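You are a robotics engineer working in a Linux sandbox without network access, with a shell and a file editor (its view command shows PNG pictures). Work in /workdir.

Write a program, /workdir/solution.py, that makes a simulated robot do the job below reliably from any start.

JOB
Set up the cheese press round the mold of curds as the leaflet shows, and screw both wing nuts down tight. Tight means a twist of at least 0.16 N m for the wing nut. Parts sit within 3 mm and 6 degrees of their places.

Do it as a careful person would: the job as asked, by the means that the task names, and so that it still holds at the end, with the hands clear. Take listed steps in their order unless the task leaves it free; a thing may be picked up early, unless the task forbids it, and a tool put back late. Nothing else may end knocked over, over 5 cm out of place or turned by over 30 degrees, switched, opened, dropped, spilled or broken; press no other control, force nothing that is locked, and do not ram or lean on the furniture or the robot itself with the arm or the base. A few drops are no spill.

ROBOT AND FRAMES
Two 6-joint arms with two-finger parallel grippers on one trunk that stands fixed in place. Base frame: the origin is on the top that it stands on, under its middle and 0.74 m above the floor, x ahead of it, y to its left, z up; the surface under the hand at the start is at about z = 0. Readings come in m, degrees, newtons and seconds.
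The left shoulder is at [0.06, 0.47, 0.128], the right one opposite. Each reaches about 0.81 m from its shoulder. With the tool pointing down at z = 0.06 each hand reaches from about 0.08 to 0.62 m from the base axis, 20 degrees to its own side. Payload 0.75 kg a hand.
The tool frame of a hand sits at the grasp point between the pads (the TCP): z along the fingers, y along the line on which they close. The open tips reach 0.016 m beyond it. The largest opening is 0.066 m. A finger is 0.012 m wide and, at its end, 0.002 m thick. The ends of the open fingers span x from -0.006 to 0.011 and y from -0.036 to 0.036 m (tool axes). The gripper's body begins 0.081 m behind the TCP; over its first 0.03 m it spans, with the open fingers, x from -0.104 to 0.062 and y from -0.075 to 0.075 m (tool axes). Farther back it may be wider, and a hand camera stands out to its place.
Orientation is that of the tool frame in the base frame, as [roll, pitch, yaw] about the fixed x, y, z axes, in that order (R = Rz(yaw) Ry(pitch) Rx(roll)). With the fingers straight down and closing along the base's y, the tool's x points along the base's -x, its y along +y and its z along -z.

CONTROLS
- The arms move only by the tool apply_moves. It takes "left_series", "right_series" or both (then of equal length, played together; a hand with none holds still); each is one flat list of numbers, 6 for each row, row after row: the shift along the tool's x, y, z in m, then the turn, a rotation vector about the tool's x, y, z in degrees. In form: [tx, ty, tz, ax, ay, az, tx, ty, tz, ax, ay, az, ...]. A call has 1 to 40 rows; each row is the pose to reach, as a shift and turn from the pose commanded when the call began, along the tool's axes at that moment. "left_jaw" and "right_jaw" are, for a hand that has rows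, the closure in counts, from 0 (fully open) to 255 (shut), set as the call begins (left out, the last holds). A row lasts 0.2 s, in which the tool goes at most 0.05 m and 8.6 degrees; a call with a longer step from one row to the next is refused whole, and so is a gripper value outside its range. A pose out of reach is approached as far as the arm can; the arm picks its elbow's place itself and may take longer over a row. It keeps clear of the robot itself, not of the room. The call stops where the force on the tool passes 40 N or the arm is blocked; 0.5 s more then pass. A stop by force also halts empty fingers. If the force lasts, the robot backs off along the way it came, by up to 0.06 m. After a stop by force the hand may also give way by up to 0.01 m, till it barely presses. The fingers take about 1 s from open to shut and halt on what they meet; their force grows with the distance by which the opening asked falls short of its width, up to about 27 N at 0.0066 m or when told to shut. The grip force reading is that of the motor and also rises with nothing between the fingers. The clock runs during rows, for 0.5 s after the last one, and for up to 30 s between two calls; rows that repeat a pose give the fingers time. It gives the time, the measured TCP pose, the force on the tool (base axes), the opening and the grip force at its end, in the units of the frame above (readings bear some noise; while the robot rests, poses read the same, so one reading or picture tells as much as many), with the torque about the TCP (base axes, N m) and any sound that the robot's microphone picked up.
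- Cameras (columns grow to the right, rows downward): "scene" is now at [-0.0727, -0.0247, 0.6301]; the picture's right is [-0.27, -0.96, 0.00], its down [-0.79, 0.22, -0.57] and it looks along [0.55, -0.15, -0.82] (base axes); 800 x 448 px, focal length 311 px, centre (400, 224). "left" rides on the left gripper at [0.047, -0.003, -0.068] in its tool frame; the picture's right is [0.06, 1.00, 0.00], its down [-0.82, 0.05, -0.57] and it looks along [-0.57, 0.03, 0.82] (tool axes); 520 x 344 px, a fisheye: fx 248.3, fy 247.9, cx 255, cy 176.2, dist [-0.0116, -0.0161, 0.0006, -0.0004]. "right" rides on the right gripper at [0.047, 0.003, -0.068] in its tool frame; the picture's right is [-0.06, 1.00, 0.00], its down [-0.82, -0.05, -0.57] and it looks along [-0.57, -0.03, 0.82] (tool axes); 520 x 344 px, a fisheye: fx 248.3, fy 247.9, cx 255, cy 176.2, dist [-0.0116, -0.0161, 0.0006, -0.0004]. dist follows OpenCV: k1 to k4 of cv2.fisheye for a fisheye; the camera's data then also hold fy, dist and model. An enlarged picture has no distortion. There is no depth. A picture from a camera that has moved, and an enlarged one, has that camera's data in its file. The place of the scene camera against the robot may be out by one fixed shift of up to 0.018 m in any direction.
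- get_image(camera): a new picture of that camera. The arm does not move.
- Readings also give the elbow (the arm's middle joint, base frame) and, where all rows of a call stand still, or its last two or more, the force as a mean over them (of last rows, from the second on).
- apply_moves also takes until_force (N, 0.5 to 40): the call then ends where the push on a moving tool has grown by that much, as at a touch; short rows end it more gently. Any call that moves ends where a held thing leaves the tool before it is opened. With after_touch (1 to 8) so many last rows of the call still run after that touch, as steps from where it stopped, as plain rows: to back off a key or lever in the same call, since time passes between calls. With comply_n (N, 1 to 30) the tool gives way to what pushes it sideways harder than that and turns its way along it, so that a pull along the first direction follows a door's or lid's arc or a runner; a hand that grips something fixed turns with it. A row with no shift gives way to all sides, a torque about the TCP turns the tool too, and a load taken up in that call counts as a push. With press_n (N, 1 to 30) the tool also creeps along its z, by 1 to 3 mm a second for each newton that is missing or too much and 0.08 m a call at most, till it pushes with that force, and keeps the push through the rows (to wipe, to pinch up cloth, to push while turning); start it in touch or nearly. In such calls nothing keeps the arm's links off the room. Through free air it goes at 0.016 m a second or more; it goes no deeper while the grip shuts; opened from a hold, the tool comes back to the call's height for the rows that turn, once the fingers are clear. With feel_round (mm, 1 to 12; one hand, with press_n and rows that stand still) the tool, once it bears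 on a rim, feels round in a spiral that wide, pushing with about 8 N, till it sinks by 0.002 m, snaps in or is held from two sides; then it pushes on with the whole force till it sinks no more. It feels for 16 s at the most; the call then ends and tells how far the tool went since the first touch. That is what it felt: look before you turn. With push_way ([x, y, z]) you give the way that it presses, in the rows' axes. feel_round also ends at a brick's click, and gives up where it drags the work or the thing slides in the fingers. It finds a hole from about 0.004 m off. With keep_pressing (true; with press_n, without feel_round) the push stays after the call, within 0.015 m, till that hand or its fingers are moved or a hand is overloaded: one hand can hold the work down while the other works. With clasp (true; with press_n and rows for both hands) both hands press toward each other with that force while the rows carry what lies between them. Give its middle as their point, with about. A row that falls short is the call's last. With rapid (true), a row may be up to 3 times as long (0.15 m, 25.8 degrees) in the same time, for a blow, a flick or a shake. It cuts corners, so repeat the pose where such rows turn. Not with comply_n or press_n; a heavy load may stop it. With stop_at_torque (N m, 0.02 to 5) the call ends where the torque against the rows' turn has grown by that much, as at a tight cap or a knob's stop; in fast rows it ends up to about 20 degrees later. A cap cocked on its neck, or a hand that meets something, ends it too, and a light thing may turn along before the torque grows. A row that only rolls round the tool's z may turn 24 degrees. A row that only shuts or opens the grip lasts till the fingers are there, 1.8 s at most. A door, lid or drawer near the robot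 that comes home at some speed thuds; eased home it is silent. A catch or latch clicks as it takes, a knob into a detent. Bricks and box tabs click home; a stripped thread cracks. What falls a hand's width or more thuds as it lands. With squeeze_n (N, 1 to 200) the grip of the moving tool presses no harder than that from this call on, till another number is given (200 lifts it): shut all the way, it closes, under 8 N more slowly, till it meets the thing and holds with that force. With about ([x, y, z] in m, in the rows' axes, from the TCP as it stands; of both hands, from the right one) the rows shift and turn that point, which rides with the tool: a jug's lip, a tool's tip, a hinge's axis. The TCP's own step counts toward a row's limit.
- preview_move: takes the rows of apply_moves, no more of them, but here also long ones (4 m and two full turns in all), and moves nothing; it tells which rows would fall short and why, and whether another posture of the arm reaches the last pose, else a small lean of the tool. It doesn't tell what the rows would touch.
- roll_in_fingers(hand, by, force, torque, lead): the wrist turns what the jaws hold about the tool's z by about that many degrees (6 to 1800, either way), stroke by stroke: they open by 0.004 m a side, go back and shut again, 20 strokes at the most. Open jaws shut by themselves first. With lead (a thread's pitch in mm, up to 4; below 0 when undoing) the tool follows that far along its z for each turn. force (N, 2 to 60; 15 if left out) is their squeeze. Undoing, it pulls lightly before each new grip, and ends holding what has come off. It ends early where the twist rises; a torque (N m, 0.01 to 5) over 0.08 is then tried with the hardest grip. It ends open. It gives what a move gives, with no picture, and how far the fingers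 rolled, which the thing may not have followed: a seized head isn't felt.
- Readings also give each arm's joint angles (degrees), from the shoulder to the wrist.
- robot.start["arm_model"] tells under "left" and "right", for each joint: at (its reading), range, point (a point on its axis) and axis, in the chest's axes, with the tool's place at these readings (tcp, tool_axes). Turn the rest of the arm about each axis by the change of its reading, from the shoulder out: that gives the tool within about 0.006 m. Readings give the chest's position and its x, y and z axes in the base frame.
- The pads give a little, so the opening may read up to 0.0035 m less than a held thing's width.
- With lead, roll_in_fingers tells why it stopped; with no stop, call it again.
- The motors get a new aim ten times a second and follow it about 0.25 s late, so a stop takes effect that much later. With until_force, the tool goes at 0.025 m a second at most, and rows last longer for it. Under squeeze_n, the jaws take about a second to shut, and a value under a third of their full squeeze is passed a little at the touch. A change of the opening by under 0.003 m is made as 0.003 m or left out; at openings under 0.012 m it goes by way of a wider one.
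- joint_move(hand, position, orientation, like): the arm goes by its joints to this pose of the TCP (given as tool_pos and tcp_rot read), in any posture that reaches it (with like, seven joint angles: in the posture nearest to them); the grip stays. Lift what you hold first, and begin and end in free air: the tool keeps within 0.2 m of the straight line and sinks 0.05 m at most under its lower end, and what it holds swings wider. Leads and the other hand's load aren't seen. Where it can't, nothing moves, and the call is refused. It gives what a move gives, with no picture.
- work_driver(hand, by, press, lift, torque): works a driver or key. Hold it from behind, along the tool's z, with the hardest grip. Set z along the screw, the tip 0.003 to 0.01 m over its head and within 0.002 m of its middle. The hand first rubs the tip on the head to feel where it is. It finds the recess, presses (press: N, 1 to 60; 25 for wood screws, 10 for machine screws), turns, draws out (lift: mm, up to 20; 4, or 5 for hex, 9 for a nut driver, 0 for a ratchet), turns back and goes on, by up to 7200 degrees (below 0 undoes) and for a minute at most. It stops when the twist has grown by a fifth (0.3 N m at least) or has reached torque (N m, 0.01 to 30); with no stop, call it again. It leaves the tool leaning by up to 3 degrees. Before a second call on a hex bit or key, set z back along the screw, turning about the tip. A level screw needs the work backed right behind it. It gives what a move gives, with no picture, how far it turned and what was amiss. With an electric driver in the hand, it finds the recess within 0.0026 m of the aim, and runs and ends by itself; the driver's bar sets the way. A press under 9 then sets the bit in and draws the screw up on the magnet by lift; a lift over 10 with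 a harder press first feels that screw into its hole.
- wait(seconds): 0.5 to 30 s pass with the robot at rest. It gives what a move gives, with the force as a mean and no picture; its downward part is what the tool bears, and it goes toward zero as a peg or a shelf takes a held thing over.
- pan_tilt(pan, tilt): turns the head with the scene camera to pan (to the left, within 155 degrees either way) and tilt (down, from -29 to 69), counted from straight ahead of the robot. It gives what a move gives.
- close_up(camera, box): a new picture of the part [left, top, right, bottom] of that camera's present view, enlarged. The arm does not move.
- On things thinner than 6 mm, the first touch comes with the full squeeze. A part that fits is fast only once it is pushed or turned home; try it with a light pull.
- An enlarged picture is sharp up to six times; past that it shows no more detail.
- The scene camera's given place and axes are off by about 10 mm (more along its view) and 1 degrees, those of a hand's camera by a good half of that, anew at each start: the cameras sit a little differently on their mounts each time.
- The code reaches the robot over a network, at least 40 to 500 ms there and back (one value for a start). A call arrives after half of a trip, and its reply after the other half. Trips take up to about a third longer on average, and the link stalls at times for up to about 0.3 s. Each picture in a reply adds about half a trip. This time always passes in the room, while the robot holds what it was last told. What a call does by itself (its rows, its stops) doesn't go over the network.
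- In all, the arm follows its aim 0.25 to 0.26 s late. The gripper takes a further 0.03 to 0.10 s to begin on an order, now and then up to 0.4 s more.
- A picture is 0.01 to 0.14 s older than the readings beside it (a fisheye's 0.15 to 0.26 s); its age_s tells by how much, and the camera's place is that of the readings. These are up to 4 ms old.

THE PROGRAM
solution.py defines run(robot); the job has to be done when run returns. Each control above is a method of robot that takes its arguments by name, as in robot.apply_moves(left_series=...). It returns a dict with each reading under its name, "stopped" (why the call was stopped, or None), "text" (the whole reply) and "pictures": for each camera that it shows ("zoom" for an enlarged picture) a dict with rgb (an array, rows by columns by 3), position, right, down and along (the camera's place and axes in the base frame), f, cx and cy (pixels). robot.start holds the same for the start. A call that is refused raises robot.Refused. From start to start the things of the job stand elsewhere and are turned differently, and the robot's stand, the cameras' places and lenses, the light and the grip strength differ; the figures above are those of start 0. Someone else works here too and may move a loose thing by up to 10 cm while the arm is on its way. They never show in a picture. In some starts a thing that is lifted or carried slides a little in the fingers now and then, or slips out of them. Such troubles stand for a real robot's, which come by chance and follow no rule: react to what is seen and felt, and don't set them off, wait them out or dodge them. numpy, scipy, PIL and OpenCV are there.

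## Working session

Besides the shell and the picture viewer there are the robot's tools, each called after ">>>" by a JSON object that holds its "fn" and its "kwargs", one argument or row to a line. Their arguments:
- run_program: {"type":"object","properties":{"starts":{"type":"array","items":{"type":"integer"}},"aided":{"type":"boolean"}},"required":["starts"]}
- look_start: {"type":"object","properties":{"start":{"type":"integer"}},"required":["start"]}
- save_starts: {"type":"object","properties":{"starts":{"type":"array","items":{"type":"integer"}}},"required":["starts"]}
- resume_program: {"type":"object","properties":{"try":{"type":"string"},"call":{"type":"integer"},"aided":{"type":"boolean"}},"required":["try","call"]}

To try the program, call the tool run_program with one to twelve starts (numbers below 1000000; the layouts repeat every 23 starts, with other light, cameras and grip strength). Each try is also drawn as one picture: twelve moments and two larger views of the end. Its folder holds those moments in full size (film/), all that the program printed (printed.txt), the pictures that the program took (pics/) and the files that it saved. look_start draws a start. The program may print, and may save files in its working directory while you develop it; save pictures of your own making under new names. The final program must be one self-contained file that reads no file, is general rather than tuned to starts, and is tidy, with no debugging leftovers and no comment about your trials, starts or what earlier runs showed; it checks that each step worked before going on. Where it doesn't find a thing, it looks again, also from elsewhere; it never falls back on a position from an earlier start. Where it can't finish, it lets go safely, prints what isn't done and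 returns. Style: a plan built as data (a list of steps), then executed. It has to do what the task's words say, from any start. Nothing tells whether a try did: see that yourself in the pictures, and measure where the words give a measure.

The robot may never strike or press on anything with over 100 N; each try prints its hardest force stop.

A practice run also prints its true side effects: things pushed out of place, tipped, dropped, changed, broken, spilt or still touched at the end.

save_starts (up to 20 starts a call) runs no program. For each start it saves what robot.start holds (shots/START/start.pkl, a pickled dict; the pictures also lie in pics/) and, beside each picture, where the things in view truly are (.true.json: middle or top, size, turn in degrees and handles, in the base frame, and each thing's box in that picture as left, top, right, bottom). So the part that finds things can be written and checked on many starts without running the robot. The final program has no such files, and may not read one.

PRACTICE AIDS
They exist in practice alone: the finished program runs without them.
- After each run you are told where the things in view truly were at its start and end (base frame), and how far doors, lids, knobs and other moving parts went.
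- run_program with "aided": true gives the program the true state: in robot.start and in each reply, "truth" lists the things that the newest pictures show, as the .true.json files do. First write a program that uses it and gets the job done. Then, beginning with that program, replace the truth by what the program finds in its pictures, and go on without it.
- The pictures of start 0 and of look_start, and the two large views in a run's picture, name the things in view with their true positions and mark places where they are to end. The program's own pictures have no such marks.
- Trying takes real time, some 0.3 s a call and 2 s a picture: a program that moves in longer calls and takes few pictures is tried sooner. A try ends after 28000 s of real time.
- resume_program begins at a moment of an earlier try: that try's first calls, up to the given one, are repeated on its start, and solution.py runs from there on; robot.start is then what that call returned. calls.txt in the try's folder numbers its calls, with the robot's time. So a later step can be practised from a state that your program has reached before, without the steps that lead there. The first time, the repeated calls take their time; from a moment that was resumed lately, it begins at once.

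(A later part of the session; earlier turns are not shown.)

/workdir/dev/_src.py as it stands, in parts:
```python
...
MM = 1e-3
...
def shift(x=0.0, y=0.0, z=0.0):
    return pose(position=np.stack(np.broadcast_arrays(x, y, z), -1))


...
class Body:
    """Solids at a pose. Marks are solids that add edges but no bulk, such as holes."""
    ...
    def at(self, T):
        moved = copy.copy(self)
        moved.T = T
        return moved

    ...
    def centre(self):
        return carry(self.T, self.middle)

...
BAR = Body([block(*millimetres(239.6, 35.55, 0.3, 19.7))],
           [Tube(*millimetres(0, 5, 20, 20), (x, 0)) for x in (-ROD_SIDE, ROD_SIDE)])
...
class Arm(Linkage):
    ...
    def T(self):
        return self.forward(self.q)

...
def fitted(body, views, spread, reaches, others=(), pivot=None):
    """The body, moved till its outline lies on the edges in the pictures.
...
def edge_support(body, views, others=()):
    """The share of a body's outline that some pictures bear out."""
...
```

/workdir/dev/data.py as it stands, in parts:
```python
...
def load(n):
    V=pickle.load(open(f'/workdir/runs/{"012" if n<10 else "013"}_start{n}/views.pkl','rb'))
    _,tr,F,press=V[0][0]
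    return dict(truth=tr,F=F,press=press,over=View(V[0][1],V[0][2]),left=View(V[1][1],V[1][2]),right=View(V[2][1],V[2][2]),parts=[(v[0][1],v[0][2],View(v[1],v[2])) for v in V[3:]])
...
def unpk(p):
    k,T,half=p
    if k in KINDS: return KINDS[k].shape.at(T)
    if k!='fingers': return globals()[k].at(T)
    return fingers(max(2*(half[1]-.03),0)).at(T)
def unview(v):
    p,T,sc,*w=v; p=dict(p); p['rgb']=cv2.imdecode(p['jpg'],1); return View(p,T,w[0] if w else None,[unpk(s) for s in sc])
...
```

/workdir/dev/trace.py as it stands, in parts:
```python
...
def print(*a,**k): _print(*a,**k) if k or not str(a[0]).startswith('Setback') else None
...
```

```bash
cd /workdir/dev && cat trace.py | head -120; cat data.py; nproc
```

```text
# ---- dev tracing
import os
_T=dict(n=0,views=[],b=None,F=None)
def _calls(): return len(_T['b'].robot.log)-1 if _T['b'] else 0
_tf=open('trace.txt','w')
def _say(*a): print(f'[{_calls()}]',*a,file=_tf,flush=True)
_print=print
def print(*a,**k): _print(*a,**k) if k or not str(a[0]).startswith('Setback') else None
def _kind(body): return next((k for k,v in KINDS.items() if v.shape.solids is body.solids),'?')
def _truth(body):
    for n,k,r in _T['b'].robot.log[::-1][:3]:
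        if r.get('truth'):
            c=[carry(_T.setdefault('F0',frame_of(_T['b'])),t['centre'])-body.centre for t in r['truth'] if _kind(body) in t['name']]
            if c: return 'err '+str(-min(c,key=np.linalg.norm)/MM)
    return ''
def _pic(tag,view,bodies,others=()):
    im=view.raw.copy()
    for b,col in [(b,(0,255,0)) for b in bodies]:
        P,_=b.outline(view.eye,7/view.scale(b.centre),[o for o in (*others,*view.screens) if o.solids is not b.solids])
        for u in view.project(P):
            if abs(u).max()<5000: cv2.circle(im,tuple(np.round(u*16).astype(int).tolist()),14,col,-1,cv2.LINE_AA,4)
    _T['n']+=1; cv2.imwrite(f"v{_T['n']:03d}_{_calls()}_{tag}.jpg",im[...,::-1])
def _pk(b): return (_kind(b) if _kind(b)!='?' else next((k for k in('PRESS','BOARD','PEGS','HAND') if globals()[k].solids is b.solids),'fingers'),b.T,b.half)
def _keep(tag,views,body,others,**k):
    _T['views'].append(dict(tag=tag,call=_calls(),body=_pk(body),others=[_pk(o) for o in others],truth=_T['b'].robot.log[-1][2].get('truth'),F=frame_of(_T['b']),
        views=[(dict(jpg=cv2.imencode('.jpg',v.raw,[1,97])[1],f=v.f,cx=v.centre[0]+.5,cy=v.centre[1]+.5),v.T,[_pk(o) for o in v.screens],v.white) for v in views],**k))
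def _wrap(holder,name):
    def deco(f):
        old=holder[name] if isinstance(holder,dict) else getattr(holder,name)
        new=lambda *a,**k:f(old,*a,**k)
        holder.__setitem__(name,new) if isinstance(holder,dict) else setattr(holder,name,new)
    return deco
G=globals()
@_wrap(Bench,'__init__')
def _(old,s,r):
    _T['b']=s; old(s,r)
    if 'STATE' in G:
        restored(r,s)
        while PLAN[0].name!=FROM: PLAN.pop(0)
    if 'LAST' in G:
        while PLAN[-1].name!=LAST: PLAN.pop()
@_wrap(Arm,'look')
def _(old,s,p): _T['arm']=s; _T['view']=old(s,p); return _T['view']
@_wrap(Setback,'__init__')
def _(old,s,*a): old(s,*a); _say('SETBACK',*a,[f.name for f in traceback.extract_stack()[-9:-2] if f.name not in('_','<lambda>')])
@_wrap(Bench,'find_loose')
def _(old,s,names,views):
    t=_time.process_time(); r=old(s,names,views); _say('found',len(views),'views',round(_time.process_time()-t),'s',{k:[(b.centre/MM).round().astype(int).tolist() for b in v] for k,v in s.loose.items() if v and k in names})
    if _T.setdefault('sv',0) or len(views)>2:
        for v in views: _pic('survey',v,sum(s.loose.values(),[]))
    _T['sv']+=1
@_wrap(Bench,'follow_press')
def _(old,s):
    p=s.press; _T.setdefault('F0',frame_of(s)); old(s)
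    if p is not s.press: _say('PRESS MOVED',difference(s.press,p)/UNITS)
@_wrap(G,'adjust_arm')
def _(old,arm,press,sights):
    r=old(arm,press,sights)
    if len(sights)>=9: _say('calib',arm.side,len(sights),f'{r:.2f}',arm.offsets/DEG)
    return r
@_wrap(G,'recognised')
def _(old,kind,views,guess,others):
    s,b=old(kind,views,guess,others); _say(' seen',_kind(b),f'{s:.2f}',b.centre/MM,f'tilt {tilt(b.T)/DEG:.1f} roll {np.arcsin(b.T[2,0])/DEG:.0f}',_truth(b))
    for v in views: _pic('seen_'+_kind(b),v,[b],others)
    _keep('seen',views,guess,others,result=b.T); return s,b
@_wrap(G,'best_fit')
def _(old,body,views,spread,others,P):
    s,b=old(body,views,spread,others,P)
    if spread[0]==3.5: return s,b
    if _T['arm'].load or s<0.6: _say('  held',_kind(b),f'{s:.2f}',(difference(inverse(P)@b.T@inverse(body.T)@P,np.eye(4))/UNITS).round(1),f'gap {_T["arm"].gap/MM:.1f}',_truth(b))
    for view in views: _pic('held_'+_kind(b),view,[b],others)
    _keep('held',views,body,others,result=b.T,tool=P,held=True); return s,b
@_wrap(G,'check_unmoved')
def _(old,bench,arm,body,guess):
    try: old(bench,arm,body,guess)
    except Setback: _pic('moved_'+_kind(body),_T['view'],[body],bench.things(guess)); _say('  ',_truth(body)); raise
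    finally: _keep('unmoved',[_T['view']],body,bench.things(guess),tool=arm.T)
@_wrap(G,'best_move')
def _(old,bench,grips,body,place):
    t=_time.process_time(); m=old(bench,grips,body,place); t=round(_time.process_time()-t,1)
    if not m: _say(' no move',t); return m
    ln=lambda T:round(np.arccos(np.clip(-T[2,2],-1,1))/DEG)
    _say(' move',m.arm.side,f'cost {m.cost:.2f} width {m.grip.width/MM:.0f} open {m.grip.opening/MM:.0f} gripcost {m.grip.cost:.2f} lean',ln(m.body.T@m.grip.T),ln(m.goal@m.grip.T),'to',m.goal[:3,3]/MM,round(tilt(m.goal)/DEG),t,'s','G:'+('scoop' if m.grip.sink else 'tips' if m.grip.width>.02 else 'wing' if abs(carry(m.grip.T,[0,0,TIP])[0])>.009 else 'hub') if _kind(body)=='nut' else ''); return m
@_wrap(G,'lower')
def _(old,arm,start,level,*a):
    p=(arm.T@arm.load.T)[:3,3]; h=old(arm,start,level,*a); _say('  lowered',(p/MM).round(1),'->',((arm.T@arm.load.T)[:3,3]/MM).round(1),f'left {h/MM:.1f}',arm.readings[arm.side+'_ft_force'],_truth(arm.carried()[0])); return h
@_wrap(G,'start_thread')
def _(old,arm):
    z=arm.T[2,3]; r=old(arm); _say('  thread',r,f'dz {(arm.T[2,3]-z)/MM:.1f}',arm.force,f'gap {arm.gap/MM:.1f}',_truth(arm.carried()[0])); return r
@_wrap(G,'half_turn')
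def _(old,bench,arm,name,*a):
    c=_calls(); r=old(bench,arm,name,*a); L=[x[2] for x in bench.robot.log[c:] if 'stop_at_torque' in x[1]][-1]
    if L['stopped'] or np.linalg.norm(L[arm.side+'_ft_force'])>12: _say('  turn',arm.side,f'twist {r:.2f} z {bench.mounted[name].T[2,3]/MM:.1f} calls {_calls()-c}',L[arm.side+'_ft_force'],_truth(bench.mounted[name]),(L['stopped'] or '')[:60])
    return r
@_wrap(G,'align')
def _(old,arm,T,points,tol,*a):
    c=_calls(); r=old(arm,T,points,tol,*a)
    if _calls()-c>5: _say('  align',_calls()-c,'calls',(difference(arm.T,T)/UNITS).round(1))
    return r
def checkpoint(bench,name):
    _say('STEP',name,'t',max(a.readings['clock'] for a in bench.arms))
    def arm(a):
        d={k:v for k,v in a.__dict__.items() if k not in('robot','readings','given','friction','load','lens','move')}
        d['lens']={**a.lens,'rgb':a.lens['rgb'].shape}
        return d,copy.deepcopy(a.friction.__dict__),(a.given.shoulder,a.given.links),a.load and _pk(a.load)
    o=bench.overview
    if not o: return
    rest={k:v for k,v in bench.__dict__.items() if k not in('mistaken','robot','arms','overview','boards','loose','mounted','leaflet')}
    _T.setdefault('states',{})[name]=pickle.dumps(dict(calls=_calls()+_T.get('before',0),rest=rest,leaflet=bench.leaflet.T,over=(o.T,o.f,o.centre,o.size,o.white),boards=[_pk(b) for b in bench.boards],
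        loose={k:[b.T for b in v] for k,v in bench.loose.items()},mounted={k:_pk(b) for k,b in bench.mounted.items()},arms=[arm(a) for a in bench.arms]))
def _unpk(p): return (KINDS[p[0]].shape if p[0] in KINDS else G[p[0]]).at(p[1])
def restored(robot,b):
    import base64
    S=pickle.loads(base64.b64decode(STATE));  b.mistaken=[]; b.__dict__.update(S['rest']); r=robot.wait(seconds=0.5); _T['before']=S['calls']
    b.leaflet=LEAFLET.at(S.get('leaflet',b.press@shift(0.24)))
    o=b.overview=View.__new__(View); o.T,o.f,o.centre,o.size,o.white=S['over']; o.screens=()
    b.boards=[_unpk(p) for p in S['boards']]; b.loose={k:[KINDS[k].shape.at(T) for T in v] for k,v in S['loose'].items()}; b.mounted={k:_unpk(p) for k,p in S['mounted'].items()}; b.arms=[]
    for d,f,g,l in S['arms']:
        a=Arm.__new__(Arm); a.__dict__.update(d); a.robot,a.readings,a.given,a.friction,a.load=robot,r,Linkage(*g),Friction(),l and _unpk(l)
from lib import *
def load(n):
    V=pickle.load(open(f'/workdir/runs/{"012" if n<10 else "013"}_start{n}/views.pkl','rb'))
    _,tr,F,press=V[0][0]
    return dict(truth=tr,F=F,press=press,over=View(V[0][1],V[0][2]),left=View(V[1][1],V[1][2]),right=View(V[2][1],V[2][2]),parts=[(v[0][1],v[0][2],View(v[1],v[2])) for v in V[3:]])
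def u8(v): return np.clip(v.rgb,0,255).astype(np.uint8)
B={'pan':PAN,'mold':MOLD,'follower':FOLLOWER,'pusher':PUSHER,'bar':BAR,'collar':COLLAR,'nut':NUT}
def tkind(t): return [k for k in B if k in t['name']][0]
def true_body(t,F,sg=1):
    b=B[tkind(t)]
    R=turn('z',t['yaw']*DEG)@turn('x',sg*t['tilt']*DEG)
    return b.at(F@pose(position=t['centre'])@R@pose(position=-b.middle))
def unpk(p):
    k,T,half=p
    if k in KINDS: return KINDS[k].shape.at(T)
    if k!='fingers': return globals()[k].at(T)
    return fingers(max(2*(half[1]-.03),0)).at(T)
def unview(v):
    p,T,sc,*w=v; p=dict(p); p['rgb']=cv2.imdecode(p['jpg'],1); return View(p,T,w[0] if w else None,[unpk(s) for s in sc])
def records(run): return pickle.load(open(f'/workdir/runs/{run}/views.pkl','rb'))
def truth_near(r,name,centre):
    c=[t for t in r['truth'] or [] if name in t['name']]
    return min(c,key=lambda t:np.linalg.norm(carry(r['F'],t['centre'])-centre)) if c else None
2
```

```bash
cd /workdir && ls runs | tail -30; cat runs/041_start483021/printed.txt 2>/dev/null | head -40
```

```text
039_start110
039_start111
039_start115
039_start117
039_start118
039_start120
040_start1013
040_start20
040_start2028
040_start21
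040_start22
040_start3042
040_start4056
040_start5071
040_start6084
040_start7099
040_start8113
040_start9131
041_start230002
041_start253003
041_start276005
041_start299007
041_start322009
041_start345010
041_start368013
041_start391014
041_start414016
041_start437018
041_start460019
041_start483021
Setback with cross bar: the bar is not found
Setback with cross bar: the bar is not found
Setback with cross bar: the part has been moved
Setback with cross bar: the bar is not found
Setback with cross bar: the bar is not found
Setback with cross bar: the bar is not found
Setback with cross bar: the bar is not found
Setback with cross bar: the bar is not found
Setback with cross bar: the bar is not found
Setback with cross bar: the bar is not found
Setback with cross bar: the bar is not found
Setback with cross bar: the left arm finds no free way
Not done: cross bar, right collar, left collar, right wing nut, left wing nut, running the left wing nut down, tightening the right wing nut, tightening the left wing nut
```

```bash
cd /workdir/dev && cat > t74.py <<'E'
from data import *
import glob,collections,time,sys
HOLES=Body(BAR.marks)
D=np.arange(-90,90.1,1.5)
out=[]
fs=sorted(glob.glob('/workdir/runs/03[7-9]_*/views.pkl'))[int(sys.argv[1])::2]
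for f in fs:
    for r in pickle.load(open(f,'rb')):
        if r['body'][0]!='bar': continue
        body=unpk(r['body']); views=[unview(v) for v in r['views']]; others=[unpk(o) for o in r['others']]
        body=body.at(r['result']) if 'result' in r else fitted(body,views,[2,2,1,3,3,3],(3,2,1),others)
        s=edge_support(body,views,others)
        if s<.35: continue
        tag=r['tag']+('_on' if r['tag']=='seen' and body.centre[2]>.1 else '')
        t=time.process_time()
        H=[edge_support(HOLES.at(body.T@shift(d*MM)),views,others) for d in D]
        t1=time.process_time()
        W=[edge_support(body.at(body.T@shift(d*MM)),views,others) for d in D]
        out.append((tag,f.split('/')[3],r['call'],s,np.array(H),np.array(W),t1-t,time.process_time()-t1))
pickle.dump(out,open(f'/tmp/t74_{sys.argv[1]}.pkl','wb'))
E
(timeout 560 python3 t74.py 0 & timeout 560 python3 t74.py 1; wait); ls -la /tmp/t74*
```

```text
-rw-r--r-- 1 agent agent 235685 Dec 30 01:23 /tmp/t74_0.pkl
-rw-r--r-- 1 agent agent 223298 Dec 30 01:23 /tmp/t74_1.pkl
```

```bash
cd /workdir/dev && cat > t75.py <<'E'
import pickle,numpy as np
np.set_printoptions(precision=2,suppress=True,linewidth=200)
D=np.arange(-90,90.1,1.5)
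O=pickle.load(open('/tmp/t74_0.pkl','rb'))+pickle.load(open('/tmp/t74_1.pkl','rb'))
near,far=np.abs(D)<=3,np.abs(D)>6
for tag in sorted({o[0] for o in O}):
    R=[o for o in O if o[0]==tag]
    print(tag,len(R),'time',np.mean([o[6] for o in R]).round(2),np.mean([o[7] for o in R]).round(2))
    for name,k in(('holes',4),('whole',5)):
        t=np.array([o[k][near].max() for o in R]); f=np.array([o[k][far].max() for o in R]); med=np.array([np.median(o[k][far]) for o in R])
        print('  ',name,'true',np.percentile(t,[0,10,50]),'other',np.percentile(f,[50,90,100]),'true-other',np.percentile(t-f,[0,5,10,50]),'true-med',np.percentile(t-med,[0,5,10,50]))
        for i in np.argsort(t-f)[:3]: print('       ',R[i][1:3],round(R[i][3],2),round(t[i],2),round(f[i],2),D[far][R[i][k][far].argmax()])
E
python3 t75.py
```

```text
held 72 time 1.09 2.34
   holes true [0.01 0.43 0.81] other [0.28 0.39 0.49] true-other [-0.19  0.12  0.19  0.45] true-med [-0.01  0.37  0.4   0.73]
        ('037_start59', 297) 0.91 0.01 0.21 31.5
        ('037_start64', 234) 0.88 0.43 0.41 52.5
        ('037_start50', 261) 0.95 0.43 0.34 21.0
   whole true [0.78 0.85 0.92] other [0.7  0.79 0.81] true-other [0.1  0.12 0.14 0.21] true-med [0.22 0.26 0.27 0.32]
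        ('039_start109', 262) 0.91 0.91 0.81 31.5
        ('037_start58', 284) 0.92 0.92 0.8 21.0
        ('038_start76', 310) 0.91 0.91 0.79 9.0
seen 39 time 0.99 2.16
   holes true [0.05 0.68 0.78] other [0.24 0.29 0.33] true-other [-0.21  0.4   0.43  0.53] true-med [-0.02  0.54  0.62  0.72]
        ('037_start62', 341) 0.38 0.05 0.26 -87.0
        ('037_start62', 314) 0.68 0.56 0.33 -15.0
        ('039_start109', 247) 0.95 0.64 0.22 19.5
   whole true [0.39 0.81 0.88] other [0.67 0.74 0.91] true-other [-0.25  0.1   0.12  0.19] true-med [0.   0.21 0.23 0.27]
        ('037_start62', 341) 0.38 0.39 0.64 -90.0
        ('039_start109', 247) 0.95 0.95 0.91 9.0
        ('037_start62', 349) 0.89 0.89 0.79 7.5
seen_on 37 time 1.27 2.75
   holes true [0.11 0.49 0.61] other [0.33 0.4  0.45] true-other [-0.26  0.07  0.14  0.29] true-med [-0.06  0.23  0.43  0.53]
        ('037_start62', 318) 0.38 0.11 0.36 60.0
        ('037_start62', 390) 0.87 0.23 0.3 -9.0
        ('037_start57', 253) 0.91 0.5 0.4 7.5
   whole true [0.38 0.84 0.88] other [0.75 0.79 0.88] true-other [0.   0.06 0.08 0.13] true-med [0.07 0.19 0.2  0.26]
        ('037_start62', 318) 0.38 0.38 0.38 -9.0
        ('039_start109', 289) 0.93 0.93 0.88 7.5
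        ('039_start100', 258) 0.86 0.86 0.8 7.5
unmoved 74 time 0.41 0.74
   holes true [0.   0.81 0.87] other [0.33 0.51 0.63] true-other [-0.16  0.26  0.32  0.51] true-med [-0.04  0.63  0.75  0.82]
        ('038_start88', 305) 0.99 0.0 0.16 -70.5
        ('038_start87', 222) 0.99 0.0 0.07 76.5
        ('039_start117', 220) 0.94 0.39 0.22 -9.0
   whole true [0.86 0.89 0.93] other [0.73 0.8  0.99] true-other [-0.04 -0.01  0.13  0.21] true-med [0.2  0.3  0.3  0.33]
        ('039_start109', 254) 0.95 0.95 0.99 24.0
        ('037_start58', 280) 0.92 0.92 0.95 16.5
        ('038_start76', 300) 0.95 0.95 0.98 13.5
```

```bash
cd /workdir && awk '/STEP pusher/,/STEP cross bar/' runs/037_start62/trace.txt | cut -c1-210 | head -70; grep -l "cross bar" runs/0[34]*/printed.txt | xargs grep -H "Setback with cross bar" | cut -c1-150 | sort | uniq -c
```

```text
[170] STEP pusher t 361.5
[174]  seen pusher 0.82 [ 554.05 -398.78   21.06] tilt 89.3 roll 3 err [ 0.47 -0.21  0.06]
[174]  no move 0.0
[174]  no move 0.1
[174]  move right cost 0.22 width 42 open 58 gripcost 0.00 lean 3 0 to [139.7   55.1   20.84] 90 0.5 s 
[184] SETBACK the right arm was stopped: stopped in row 8 (right hand): the held thing left the tool; the commanded pose is now the measured one ['persist', 'mount', 'take', 'lift', 'rise_by', 'slide']
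[190] found 2 views 16 s {'pusher': [[544, -445, 21]], 'bar': [[349, -493, 20]], 'collar': [[149, -260, 6], [188, -301, 16]], 'nut': [[164, -388, 9]]}
[194]  seen pusher 0.81 [ 543.31 -444.46   21.01] tilt 89.4 roll -8 err [0.2  0.23 0.01]
[194]  no move 0.0
[194]  no move 0.1
[194]  move right cost 0.23 width 42 open 58 gripcost 0.00 lean 2 0 to [139.7   55.1   20.84] 90 0.5 s 
[206]   held pusher 0.83 [ 0.1  0.2 -0.5 -0.5  0.7 -0.1] gap 40.6 err [-0.3  -1.16  0.68]
[209]   held pusher 0.84 [ 0.   0.1 -0.  -0.2  0.2 -0.1] gap 40.6 err [ 0.12 -1.09  0.61]
[214]   lowered [140.3  55.1  24.4] -> [139.9  55.3  21. ] left 0.1 [0.3, 2.6, 7.7] err [ 0.14 -0.4   0.06]
[223]  seen pusher 0.81 [139.29  80.73  21.15] tilt 90.1 roll 6 err [-0.65  0.11  0.15]
[223]  no move 0.0
[223]  move left cost 2.93 width 42 open 58 gripcost 0.00 lean 31 50 to [136.73  82.84   3.03] 10 0.5 s 
[232]   held pusher 0.87 [-0.6  0.6 -0.  -0.9 -0.3  0.4] gap 40.3 err [-0.77 -0.62 -0.2 ]
[235]   held pusher 0.91 [ 0.  -0.   0.  -0.1  0.3 -0. ] gap 40.3 err [ 0.77 -0.3   0.78]
[240]   lowered [136.2  82.5   7.7] -> [136.4  82.    3.5] left 0.5 [-0.5, -1.6, 4.5] err [0.51 0.67 0.03]
[248]  seen pusher 0.84 [134.52  86.53  24.7 ] tilt 0.4 roll -0 err [ 0.65 -0.03 -0.3 ]
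[248]  move right cost 0.40 width 42 open 58 gripcost 0.00 lean 0 0 to [298.64 -53.45  97.02] 0 0.2 s 
[261]   held pusher 0.77 [-0.5 -1.6 -0.9 -1.1  1.8  0.1] gap 41.0 err [-0.2  -0.19 -0.81]
[265]   held pusher 0.72 [ 0.2  0.  -0.3  0.3  0.4  0.1] gap 41.0 err [-0.11  0.53 -0.18]
[278]   lowered [298.6 -53.7 123.3] -> [297.9 -52.8  99.2] left 10.2 [0.5, 1.4, 9.0] err [ 0.17 -0.22  0.1 ]
[285]  seen pusher 0.82 [298.21 -52.56 122.97] tilt 0.7 roll -0 err [ 0.7  -0.02 -1.03]
[285] STEP cross bar t 605.4
      1 runs/040_start7099/printed.txt:Setback with cross bar: the part has been moved
      1 runs/041_start391014/printed.txt:Setback with cross bar: the part has been moved
      1 runs/041_start414016/printed.txt:Setback with cross bar: the part has slid in the fingers
      1 runs/041_start460019/printed.txt:Setback with cross bar: the right arm was stopped: stopped in row 7 (right hand): the held thing left the tool; the c
      1 runs/041_start460019/printed.txt:Setback with cross bar: the right hand is held back
     10 runs/041_start483021/printed.txt:Setback with cross bar: the bar is not found
      1 runs/041_start483021/printed.txt:Setback with cross bar: the left arm finds no free way
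      1 runs/041_start483021/printed.txt:Setback with cross bar: the part has been moved
```

```bash
cd /workdir && for f in runs/03[3-9]*/trace.txt; do awk -v f=$f '/STEP pusher/,/STEP cross bar/{ if ($0 ~ /SETBACK/) print f, $0}' $f; done | cut -c1-170; echo; grep -h "SETBACK" runs/03[7-9]*/trace.txt | sed 's/^\[[0-9]*\] SETBACK //; s/\[.*//' | sort | uniq -c | sort -rn; cat runs/04[01]*/printed.txt | grep Setback | sort | uniq -c | sort -rn
```

```text
runs/033_start3/trace.txt [173] SETBACK the part has been moved ['persist', 'mount', 'take', 'check_unmoved']
runs/033_start5/trace.txt [219] SETBACK the right arm was stopped: stopped in row 14 (right hand): the held thing left the tool; the commanded pose is now the measured on
runs/033_start5/trace.txt [238] SETBACK no grip is free ['main', 'persist', 'mount', 'next_move']
runs/033_start5/trace.txt [249] SETBACK no grip is free ['main', 'persist', 'mount', 'next_move']
runs/033_start5/trace.txt [259] SETBACK no grip is free ['main', 'persist', 'mount', 'next_move']
runs/033_start5/trace.txt [269] SETBACK no grip is free ['main', 'persist', 'mount', 'next_move']
runs/033_start5/trace.txt [278] SETBACK no grip is free ['main', 'persist', 'mount', 'next_move']
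runs/033_start5/trace.txt [287] SETBACK no grip is free ['main', 'persist', 'mount', 'next_move']
runs/033_start5/trace.txt [298] SETBACK no grip is free ['main', 'persist', 'mount', 'next_move']
runs/033_start5/trace.txt [308] SETBACK no grip is free ['main', 'persist', 'mount', 'next_move']
runs/033_start5/trace.txt [317] SETBACK no grip is free ['main', 'persist', 'mount', 'next_move']
runs/033_start5/trace.txt [327] SETBACK no grip is free ['main', 'persist', 'mount', 'next_move']
runs/033_start5/trace.txt [337] SETBACK no grip is free ['main', 'persist', 'mount', 'next_move']
runs/035_start29/trace.txt [359] SETBACK the part has slid in the fingers ['main', 'persist', 'mount', 'take']
runs/035_start29/trace.txt [607] SETBACK the part has slid in the fingers ['main', 'persist', 'mount', 'take']
runs/035_start29/trace.txt [865] SETBACK the part does not stay in its place ['run', 'main', 'persist', 'mount']
runs/035_start29/trace.txt [1119] SETBACK the part does not stay in its place ['run', 'main', 'persist', 'mount']
runs/035_start29/trace.txt [1369] SETBACK the part does not stay in its place ['run', 'main', 'persist', 'mount']
runs/035_start32/trace.txt [180] SETBACK the right arm was stopped: stopped in row 8 (right hand): the held thing left the tool; the commanded pose is now the measured on
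runs/035_start32/trace.txt [259] SETBACK the pusher is not found ['main', 'persist', 'mount', 'locate']
runs/035_start32/trace.txt [334] SETBACK the pusher is not found ['main', 'persist', 'mount', 'locate']
runs/035_start32/trace.txt [412] SETBACK the pusher is not found ['main', 'persist', 'mount', 'locate']
runs/035_start32/trace.txt [492] SETBACK the pusher is not found ['main', 'persist', 'mount', 'locate']
runs/035_start32/trace.txt [564] SETBACK the pusher is not found ['main', 'persist', 'mount', 'locate']
runs/035_start32/trace.txt [636] SETBACK the pusher is not found ['main', 'persist', 'mount', 'locate']
runs/035_start32/trace.txt [713] SETBACK the pusher is not found ['main', 'persist', 'mount', 'locate']
runs/035_start32/trace.txt [786] SETBACK the pusher is not found ['main', 'persist', 'mount', 'locate']
runs/035_start32/trace.txt [860] SETBACK the pusher is not found ['main', 'persist', 'mount', 'locate']
runs/035_start32/trace.txt [932] SETBACK the pusher is not found ['main', 'persist', 'mount', 'locate']
runs/035_start32/trace.txt [1011] SETBACK the pusher is not found ['main', 'persist', 'mount', 'locate']
runs/036_start58/trace.txt [190] SETBACK the part has been moved ['persist', 'mount', 'take', 'check_unmoved']
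runs/037_start62/trace.txt [184] SETBACK the right arm was stopped: stopped in row 8 (right hand): the held thing left the tool; the commanded pose is now the measured on
runs/038_start83/trace.txt [224] SETBACK the right arm was stopped: stopped in row 8 (right hand): the held thing left the tool; the commanded pose is now the measured on
runs/038_start84/trace.txt [189] SETBACK the part has been moved ['persist', 'mount', 'take', 'check_unmoved']
runs/038_start92/trace.txt [196] SETBACK the part has been moved ['persist', 'mount', 'take', 'check_unmoved']
runs/039_start105/trace.txt [195] SETBACK the part has been moved ['persist', 'mount', 'take', 'check_unmoved']

     10 the part has been moved 
      7 the right hand is held back 
      6 the right arm was stopped: stopped in row 8 (right hand): the held thing left the tool; the commanded pose is now the measured one 
      6 the part sits too crookedly in the fingers 
      2 the left arm was stopped: stopped in row 6 (left hand): the held thing left the tool; the commanded pose is now the measured one 
      2 the fingers missed the part 
      1 the right arm was stopped: stopped in row 5 (right hand): the held thing left the tool; the commanded pose is now the measured one 
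      1 the part has slid in the fingers 
      1 the left hand is held back 
     12 Setback with right wing nut: the right arm finds no free way
     12 Setback with clearing the hands: the right arm finds no free way
     10 Setback with cross bar: the bar is not found
      3 Setback with left wing nut: the fingers missed the part
      3 Setback with cross bar: the part has been moved
      2 Setback with mold: the left hand is held back
      2 Setback with drip pan: the part has been moved
      1 Setback with tightening the left wing nut: the left wing nut is not tight on its collar
      1 Setback with right wing nut: the right arm was stopped: stopped in row 3 (right hand): the held thing left the tool; the commanded pose is now the measured one
      1 Setback with right wing nut: the right arm was stopped: stopped in row 2 (right hand): the force on the tool passed its limit at 40 N (the readings are from after the stop); the commanded pose is now the measured one
      1 Setback with right wing nut: no grip is free
      1 Setback with right collar: the right hand is held back
      1 Setback with right collar: the part has been moved
      1 Setback with pusher: the right arm was stopped: stopped in row 8 (right hand): the held thing left the tool; the commanded pose is now the measured one
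      1 Setback with pusher: the part has been moved
      1 Setback with left wing nut: the right arm was stopped: stopped in row 12 (right hand): the held thing left the tool; the commanded pose is now the measured one
      1 Setback with left wing nut: the part sits too crookedly in the fingers
      1 Setback with left wing nut: the left hand is held back
      1 Setback with left wing nut: the left arm was stopped: stopped in row 10 (left hand): the held thing left the tool; the commanded pose is now the measured one
      1 Setback with left collar: the part sits too crookedly in the fingers
      1 Setback with left collar: the part has been moved
      1 Setback with follower: the part has been moved
      1 Setback with drip pan: the left arm was stopped: stopped in row 5 (left hand): the held thing left the tool; the commanded pose is now the measured one
      1 Setback with cross bar: the right hand is held back
      1 Setback with cross bar: the right arm was stopped: stopped in row 7 (right hand): the held thing left the tool; the commanded pose is now the measured one
      1 Setback with cross bar: the part has slid in the fingers
      1 Setback with cross bar: the left arm finds no free way
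```

```bash
cd /workdir && awk '/STEP cross bar/,/STEP right collar/' runs/037_start62/trace.txt | cut -c1-200 | head -40; cat src/d_arm.py | sed -n 60,190p
```

```text
[285] STEP cross bar t 605.4
[289]  seen bar 0.82 [ 347.92 -499.5    19.35] tilt 4.4 roll 4 err [ 0.17  0.48 -0.65]
[289]  move right cost 0.99 width 36 open 52 gripcost 0.20 lean 4 0 to [298.52 -53.53 148.08] 0 0.3 s 
[296] SETBACK the right arm was stopped: stopped in row 8 (right hand): the held thing left the tool; the commanded pose is now the measured one ['persist', 'mount', 'take', 'lift', 'rise_by', 'slide'
[302] found 2 views 7 s {'bar': [[299, -54, 158]], 'collar': [[150, -260, 6], [188, -301, 16]], 'nut': [[164, -388, 9], [172, -380, 9]]}
[306]  seen bar 0.28 [297.54 -53.67 157.23] tilt 3.0 roll 3 err [-50.21 446.31 137.23]
[310] found 2 views 12 s {'bar': [[354, -515, 10]], 'collar': [[150, -260, 6], [188, -301, 16]], 'nut': [[164, -388, 9]]}
[314]  seen bar 0.43 [ 350.52 -500.62   14.52] tilt 9.4 roll 2 err [ 2.77 -0.63 -5.48]
[318]  seen bar 0.38 [323.27 -54.83 177.16] tilt 3.1 roll -2 err [-24.49 445.16 157.16]
[337] found 8 views 5 s {'bar': [[346, -409, 20]]}
[341]  seen bar 0.38 [ 350.41 -404.91   26.4 ] tilt 4.7 roll 4 err [ 2.66 95.07  6.4 ]
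[345] found 2 views 11 s {'bar': [[343, -492, 20]], 'collar': [[150, -260, 6], [188, -301, 16]], 'nut': [[164, -388, 9], [172, -378, 9]]}
[349]  seen bar 0.90 [ 347.76 -499.76   19.26] tilt 5.1 roll 5 err [ 0.01  0.23 -0.74]
[349]  move right cost 1.01 width 36 open 52 gripcost 0.20 lean 5 0 to [298.52 -53.53 148.08] 0 0.4 s 
[358]   held bar 0.90 [-0.7 -0.3 -0.6 -0.8 -0.3 -0.4] gap 35.4 err [-0.33 -0.71 -0.52]
[363]   held bar 0.91 [ 0.3  0.2 -0.2 -0.5 -0.1  0. ] gap 35.4 err [ 0.33  0.15 -0.69]
[383]   lowered [298.5 -53.8 195.4] -> [298.2 -53.9 148.9] left 2.8 [2.6, 4.9, 13.8] err [ 0.63  0.59 -0.13]
[390]  seen bar 0.86 [298.29 -53.47 159.6 ] tilt 1.0 roll -0 err [0.75 1.08 0.6 ]
[390] STEP right collar t 869.2
        slopes *= (moving | (np.abs(self.lead) > band * self.scale))[:, None]
        shared = np.einsum('nij,nj->ni', self.doubt, slopes)
        gain = shared / ((shared * slopes).sum(1, keepdims=True) + (0.2 * DEG) ** 2)
        miss = self.lead - slopes[:, 1] * self.scale
        self.lead -= gain[:, 0] * miss
        self.scale = np.clip(self.scale + gain[:, 1] * miss, 0.3, 2.5)
        self.doubt -= gain[:, :, None] * shared[:, None]


class Arm(Linkage):
    """One arm as calibrated. Its linkage `given` is the one by which the robot reads and commands it."""

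    def __init__(self, robot, side):
        self.robot, self.side, self.readings = robot, side, robot.start
        self.outward = 1 if side == 'left' else -1
        model = robot.start['arm_model'][side]
        shoulder, elbow, wrist = np.array(model['point'])[[1, 3, 5]]
        super().__init__(pose(position=shoulder + np.round(robot.start['chest position'], 3)),
                         np.linalg.norm([elbow - shoulder, wrist - elbow, model['tcp'] - wrist], axis=1))
        self.given = Linkage(self.shoulder, self.links)
        self.limits = np.array(model['range'])[JOINTS] * DEG
        self.limits[2], self.limits[4, 0] = (24 * DEG, 174 * DEG), 12 * DEG
        self.lens = robot.start['pictures'][side]
        self.mount = self.given_mount = inverse(self.T) @ camera_pose(self.lens)
        self.friction = Friction()
        self.white = self.load = self.move = None

    def leeway(self, q):
        """How far joint angles are from the limits, a stretched elbow and a straight wrist."""
        return np.nan_to_num(np.minimum(q - self.limits[:, 0], self.limits[:, 1] - q).min(-1), nan=-1.0)

    @property
    def q(self):
        turned = Rotation.from_euler('xyz', self.readings[self.side + '_tcp_rot'], degrees=True)
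        return self.given.solve(pose(turned.as_matrix(), self.readings[self.side + '_tool_pos']))

    @property
    def T(self):
        return self.forward(self.q)

    @property
    def gap(self):
        return self.readings[self.side + '_finger_gap']

    @property
    def grips(self):
        """Whether the fingers are shut on something."""
        return self.gap > 0.7 * MM and self.readings[self.side + '_gripper_force'] > 8

    @property
    def force(self):
        return np.array(self.readings[self.side + '_ft_force'])

    @property
    def twist(self):
        """The torque against a roll about the tool's z."""
        return -self.T[:3, 2] @ self.readings[self.side + '_ft_torque']

    def look(self, points):
        """An enlarged picture from the hand's camera of the part of its view that holds the points."""
        local = carry(inverse(self.T @ self.mount), points)
        angles = np.arctan2(np.linalg.norm(local[:, :2], axis=1, keepdims=True), local[:, 2:])
        pixels = self.lens['f'] * angles * unit(local[:, :2]) + [self.lens['cx'], self.lens['cy']]
        inset = np.array([60, 0])
        box = framed(pixels, inset, np.array(self.lens['rgb'].shape[1::-1]) - inset, 50)
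        picture = self.robot.close_up(camera=self.side, box=box)['pictures']['zoom']
        return View(picture, self.T @ self.mount, self.white, [fingers(self.gap).at(self.T)] + self.carried())

    def carried(self):
        return [self.load.at(self.T @ self.load.T)] if self.load else []

    def dead_band(self, q):
        wrist = self.frames(q)[1][..., :2, 3]
        reach = np.linalg.norm(wrist - self.shoulder[:2, 3], axis=-1, keepdims=True)
        return DEAD_BAND + DEAD_BAND_BY_REACH * np.maximum(reach - 0.18, 0)

    def rows(self, aims):
        """The rows, in the robot's terms, that command the joints to some aims; they turn on past 180 degrees."""
        steps = inverse(self.given.forward(self.q + self.friction.lead)) @ self.given.forward(np.array(aims))
        rows = difference(steps, np.eye(4)) / ([1] * 3 + [DEG] * 3)
        for before, spin in zip(rows[:, 3:], rows[1:, 3:]):
            if np.linalg.norm(spin - before) > 180:
                spin -= 360 * unit(spin)
        return rows

    def command(self, rows, **options):
        """One call with rows in the robot's terms. Returns why it was stopped, if it was."""
        self.readings = self.robot.apply_moves(**{self.side + '_series': np.ravel(rows).tolist()}, **options)
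        if self.readings['stopped']:
            self.friction.forget()
        elif 'out of reach' in self.readings['text']:
            self.friction.forget()
            raise Setback(f'the {self.side} arm cannot reach there')
        return self.readings['stopped']

    def roll(self, angle, step=22 * DEG, **options):
        """Turns the last joint and leaves the commands of the others as they are."""
        rows = 1 + int(abs(angle) / step)
        shares = np.minimum(np.arange(1, rows + 3) / rows, 1)
        aim = self.q + self.friction.lead + angle * np.eye(6)[5]
        stopped = self.command(np.outer(shares, angle / DEG * np.eye(6)[5]), **options)
        if not stopped:
            self.friction.lead = aim - self.q
        return stopped

    def set_gap(self, gap):
        self.roll(0.0, **{self.side + '_jaw': int(round(255 * (1 - np.clip(gap / OPENING, 0, 1))))})
        self.friction.doubt[:, 0, 0] += (0.3 * DEG) ** 2

    def send(self, path, free=True, **options):
        """One call that takes the joints along a path, leading each by its friction.

        Nothing is learnt from it unless the hand is free. Returns why it was stopped, if it was.
        """
        before, friction = self.q, self.friction
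        bands, aims, last = self.dead_band(path) * friction.scale, [], before
        lead = np.clip(friction.lead, -bands[0], bands[0])
        for q, band in zip(path, bands):
            moving = np.abs(q - last) > 0.06 * DEG
            lead, last = np.where(moving, np.sign(q - last) * band, lead), np.where(moving, q, last)
            aims.append(q + lead)
        stopped = self.command(self.rows(aims), **options)
        if not stopped:
            friction.lead = aims[-1] - self.q
            if free:
                friction.learn(self.dead_band(self.q), self.q - before)
        return stopped
```

```bash
cd /workdir && cat src/e_motion.py; cat src/b_view.py | sed -n 1,101p
```

```text
# ---------------------------------------------------------------- ways through the room

ROW_SHIFT, ROW_TURN = 0.035, 7 * DEG
STANDOFF = 0.04
JOINT_COST = np.array([1.0, 1.0, 1.0, 0.3, 0.4, 0.15])


def hand_balls(gap, load=None):
    """Balls (x, y, z, radius) that fill the gripper and its load, in the tool's frame."""
    fine = fingers(gap).skin(3 * MM)
    points = [fingers(gap).skin(12 * MM), fine[fine[:, 2] > 6 * MM]] + ([load.skin(12 * MM)] if load else [])
    return np.concatenate([PALM, np.pad(np.concatenate(points), ((0, 0), (0, 1)))])


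def clearance(arm, q, balls, obstacles):
    """How far the arm stays from the obstacles, for each row of joint angles."""
    elbow, _, tool = arm.frames(q)
    forearm = carry(elbow, np.linspace(0.06, 0.26, 6)[:, None] * [1, 0, 0])
    centres = np.concatenate([carry(tool, balls[:, :3]), forearm], -2)
    radii = np.concatenate([balls[:, 3], np.full(6, 0.04)])
    return np.min([(body.distance(centres, 0.08) - radii).min(-1) for body in obstacles], 0)


def joint_line(arm, a, b, step=ROW_SHIFT, turn_step=ROW_TURN):
    """Rows from joint angles a to b, none of which moves the tool by more than a step."""
    tools = arm.forward(np.linspace(a, b, 21))
    moves = difference(inverse(tools[:-1]) @ tools[1:], np.eye(4))
    rows = 20 * max(np.linalg.norm(moves[:, :3], axis=1).max() / step,
                    np.linalg.norm(moves[:, 3:], axis=1).max() / turn_step)
    return np.linspace(a, b, int(rows) + 2)[1:]


def foot_room(arm, q, balls):
    """About how far the hand stays from the zone round the arm's foot that the robot keeps it out of."""
    return clearance(arm.given, q, balls, [FOOT_ZONE.at(arm.given.shoulder)])


def raised(arm, T, height):
    """A tool pose raised by a height: straight up or, near the arm's foot, slanting away from that."""
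    away = (T - arm.shoulder)[:2, 3]
    return shift(*unit(away) * height / 2 * (np.linalg.norm(away) < 0.17), height) @ T


def admitted(arm, T, gap):
    """Whether the robot lets the hand, opened to a gap, come down to a pose near the arm's foot."""
    if foot_room(arm, arm.solve(T), hand_balls(gap)) > 0.02:
        return True
    if abs(arm.gap - gap) > 3 * MM:
        arm.set_gap(gap)
    T = shift(*3 * MM * unit((arm.shoulder - T)[:2, 3])) @ T
    way = arm.solve(np.array([shift(0.06, 0, 0.1) @ T, T @ shift(z=-STANDOFF), T, raised(arm, T, STANDOFF)]))
    way = way[np.isfinite(way).all(1)]
    rows = arm.rows([*joint_line(arm, arm.q, way[0], 0.1, 20 * DEG), *way[1:]])
    return "robot's body" not in arm.robot.preview_move(**{arm.side + '_series': rows.ravel().tolist()})['text']


def detours(arm, ends):
    """Joint angles beside the line between two ends, drawn back and up, with the tool's lean kept."""
    lifts = shift(*np.transpose(corners((0, -0.08, -0.15), [0], (0.02, 0.06, 0.11, 0.17))))
    steps = np.array([[waist * arm.outward, shoulder, elbow, 0, -shoulder - elbow, 0] for waist, shoulder, elbow
                      in corners((0, 18), (0, -7, -15, -28, -45), (-15, 0, 15, 35))]) * DEG
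    vias = (np.linspace(*ends, 3)[:, None] + steps).reshape(-1, 6)
    vias[:, 4] = np.minimum(vias[:, 4], arm.limits[4, 1] - 4 * DEG)
    vias = np.concatenate([vias, arm.solve(lifts[:, None] @ arm.forward(ends)).reshape(-1, 6)])
    return vias[arm.leeway(vias) > 3 * DEG]


def route(arm, goal, balls, obstacles, margin, widening, allowed):
    """The corners of the shortest way to joint angles that keeps a margin round the obstacles, if there is one.

    Where an end has less room than that, the room has to widen with each step away from it.
    """
    def room(q):
        return np.minimum(clearance(arm, q, balls, obstacles), foot_room(arm, q, balls))

    def blocked(i, j):
        q = joint_line(arm, stops[i], stops[j], 12 * MM, 6 * DEG)
        if allowed and not allowed(arm.forward(q)).all():
            return True
        gone = np.arange(1, len(q) + 1)
        wanted = np.minimum(margin, np.minimum(needed[i] + widening * gone, needed[j] + widening * (len(q) - gone)))
        return any(np.any(room(q[k::4]) < wanted[k::4]) for k in (2, 0, 1, 3) if k < len(q))

    ends = np.array([arm.q, goal])
    vias = detours(arm, ends)
    if allowed:
        vias = vias[allowed(arm.forward(vias))]
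    stops = np.concatenate([ends, vias[room(vias) > margin + 5 * MM]])
    needed = np.minimum(room(stops) - 2 * MM, margin)
    costs = np.linalg.norm((stops[:, None] - stops) * JOINT_COST, axis=-1) + 0.1
    clear = set()
    for _ in range(400):
        before = dijkstra(costs, indices=0, return_predecessors=True)[1]
        if before[1] < 0:
            break
        way = [1]
        while way[0]:
            way.insert(0, before[way[0]])
        for i, j in zip(way, way[1:]):
            if (i, j) not in clear and blocked(i, j):
                costs[i, j] = np.inf
                costs[[i, j]] *= 1.05
                break
            clear.add((i, j))
        else:
            return list(stops[way[1:]])
    return None


def follow(arm, goal, step=ROW_SHIFT, **options):
    """Moves straight by the joints, starting gently, and comes to rest. Returns why it was stopped, if it was."""
    line = joint_line(arm, arm.q, goal, step)
    rows = np.concatenate([[(arm.q + line[0]) / 2], line, [goal]])
    for part in np.array_split(rows, 1 + len(rows) // 40):
        stopped = arm.send(part, **options)
        if stopped:
            return stopped
    return None


def straight(arm, T, step=10 * MM):
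    """Rows of joint angles that take the tool along a straight line to a pose, or None if the arm cannot."""
    start = arm.T
    whole = difference(T, start)
    rows = 1 + int(max(np.linalg.norm(whole[:3]) / step, np.linalg.norm(whole[3:]) / (4 * DEG)))
    path = arm.solve(np.array([nudged(start, whole * share) for share in np.linspace(0, 1, rows + 1)[1:]]))
    return path if np.abs(np.diff([arm.q, *path], axis=0)).max() < 45 * DEG else None


def slide(arm, T, step=10 * MM, **options):
    """Takes the tool along a straight line to a pose near by."""
    path = straight(arm, T, step)
    if path is None:
        raise Setback(f'the {arm.side} arm cannot reach there')
    stopped = arm.send(np.concatenate([path, path[-1:]]), **options)
    if stopped:
        raise Setback(f'the {arm.side} arm was stopped: {stopped}')


def rise_by(arm, height, step=10 * MM):
    """Raises the tool by a height, or by as much of it as the arm can."""
    for rise in np.arange(height, 5 * MM, -0.01):
        T = raised(arm, arm.T, rise)
        if arm.leeway(arm.solve(T)) > 0.5 * DEG and straight(arm, T) is not None:
            slide(arm, T, step)
            return


def align(arm, T, points, tolerance):
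    """Corrects the tool's pose till some points that ride with it are where that pose would have them."""
    def miss():
        return np.linalg.norm((carry(T, points) - carry(arm.T, points)) * [1, 1, 0.5], axis=-1).max()

    for attempt in range(6):
        if miss() < tolerance:
            return
        slide(arm, T)
        force = np.linalg.norm(arm.force)
        if (attempt or force > 22) and miss() > (6 * MM if force < 15 else 3 * MM if force < 22 else tolerance):
            raise Setback(f'the {arm.side} hand is held back')


def viewpoints(arm, aim, distance, obstacles, margin, chance, size=1500):
    """Joint angles, drawn by chance, from which the hand's camera looks down on a point."""
    draw = chance.uniform
    tools = (turn('z', draw(-np.pi, np.pi, size)) @ turn('y', np.pi + draw(0, 50 * DEG, size))
             @ turn('z', draw(-np.pi, np.pi, size)))
    sights = distance * draw(0.8, 1.2, (size, 1)) * unit(draw([-0.25, -0.6, 1], [0.25, -0.25, 1], (size, 3)))
    tools[:, :3, 3] = aim - np.einsum('nij,nj->ni', tools[:, :3, :3], carry(arm.mount, sights))
    q = arm.solve(tools)
    q = q[(arm.leeway(q) > 8 * DEG) & (unit((tools @ arm.mount)[:, :3, 3] - aim)[:, 2] > 0.7)]
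    balls = hand_balls(OPENING)
    return q[(clearance(arm, q, balls, obstacles) > margin) & (foot_room(arm, q, balls) > 0.02)]


# ---------------------------------------------------------------- pictures

def sample(image, pixels):
    """The image's interpolated values at an array of (column, row) places."""
    flat = pixels.reshape(-1, 2).astype(np.float32)
    padded = np.concatenate([flat, np.zeros((1024 - len(flat) % 1024, 2), np.float32)])
    values = cv2.remap(image, padded.reshape(-1, 1024, 2), None, cv2.INTER_LINEAR,
                       borderMode=cv2.BORDER_REPLICATE)
    return values.reshape((-1,) + image.shape[2:])[:len(flat)].reshape(pixels.shape[:-1] + image.shape[2:])


def blurred(image, sigma):
    return cv2.GaussianBlur(image, (0, 0), sigma)


def peak(before, at, after):
    """Where the parabola through three neighbouring values has its top."""
    return np.clip(0.5 * (before - after) / np.minimum(before - 2 * at + after, -1e-9), -1, 1)


def camera_pose(picture):
    axes = np.array([picture['right'], picture['down'], picture['along']], float).T
    return pose(Rotation.from_matrix(axes).as_matrix(), picture['position'])


def framed(pixels, low, high, least):
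    """A box round the pixels, of some least size, within the corners low and high."""
    pixels = np.clip(pixels, low, high)
    half = np.maximum(np.ptp(pixels, axis=0), least) / 2
    middle = np.clip((pixels.min(0) + pixels.max(0)) / 2, low + half, high - half)
    return np.round([*(middle - half), *(middle + half)]).astype(int).tolist()


class View:
    """An undistorted picture with its camera's pose, the colour of white in it and the bodies that screen it."""

    def __init__(self, picture, T, white=None, screens=()):
        self.T, self.white, self.screens = T, white, screens
        self.f = float(picture['f'])
        self.centre = np.array([picture['cx'], picture['cy']], float) - 0.5
        self.rgb = blurred(np.asarray(picture['rgb'], np.float32), 0.7)
        self.size = np.array(self.rgb.shape[1::-1])

    @property
    def eye(self):
        return self.T[:3, 3]

    def project(self, points, T=None):
        T = self.T if T is None else T
        local = (points - T[:3, 3]) @ T[:3, :3]
        return local[..., :2] / np.maximum(local[..., 2:], 1e-3) * self.f + self.centre

    def rays(self, pixels, T=None):
        T = self.T if T is None else T
        flat = (pixels - self.centre) / self.f
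        return np.concatenate([flat, np.ones_like(flat[..., :1])], -1) @ T[:3, :3].T

    def on_level(self, pixels, z, T=None):
        """Where the pixels' rays meet the level z."""
        T = self.T if T is None else T
        rays = self.rays(pixels, T)
        return T[:3, 3] + rays * (z - T[2, 3]) / np.minimum(rays[..., 2:], -1e-3)

    def shows(self, points, border=2):
        pixels = self.project(points)
        return np.all((pixels > border) & (pixels < self.size - 1 - border), -1)

    def scale(self, point):
        """Pixels to the metre at a point."""
        return self.f / max((point - self.eye) @ self.T[:3, 2], 1e-3)

    def from_above(self, T, xs, ys):
        """The picture spread out on the x-y plane of a pose, x along its rows."""
        grid = np.stack(np.broadcast_arrays(xs[:, None], ys, 0.0), -1)
        points = carry(T, grid)
        return sample(self.rgb, self.project(points)) * self.shows(points)[..., None]

    def across(self, points, tangents):
        """The pixels of points on lines, and the lines' normals in the picture."""
        pixels = self.project(points)
        along = unit(self.project(points + 0.1 * MM * tangents) - pixels)
        return pixels, np.stack([along[..., 1], -along[..., 0]], -1)

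    def edges(self, points, tangents, reach):
        """The best edge within reach (pixels) of each point: its pixel, its normal and its contrast."""
        pixels, normals = self.across(points, tangents)
        steps = np.arange(-np.ceil(reach) - 1.5, np.ceil(reach) + 1.6, 0.5)
        sideways = normals[:, None, None, ::-1] * [1, -1] * np.arange(-2, 3)[:, None]
        strips = pixels[:, None, None] + normals[:, None, None] * steps[:, None, None] + sideways
        shades = sample(self.rgb, strips)
        slopes = (shades[:, 2:] - shades[:, :-2]) / (shades.mean((1, 2, 3), keepdims=True) + 30)
        steps = steps[1:-1]
        contrast = np.linalg.norm(slopes.mean(2), axis=-1) - 0.5 * np.linalg.norm(slopes.std(2), axis=-1)
        crest = np.zeros_like(contrast, bool)
        crest[:, 1:-1] = (contrast[:, 1:-1] >= contrast[:, :-2]) & (contrast[:, 1:-1] > contrast[:, 2:])
        merit = crest * np.sqrt(np.maximum(contrast, 0)) * np.exp(-0.7 * (steps / reach) ** 2)
        i, k = np.arange(len(points)), np.clip(merit.argmax(1), 1, len(steps) - 2)
        offsets = steps[k] + 0.5 * peak(contrast[i, k - 1], contrast[i, k], contrast[i, k + 1])
        return pixels + normals * offsets[:, None], normals, contrast[i, k] * crest[i, k]
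```

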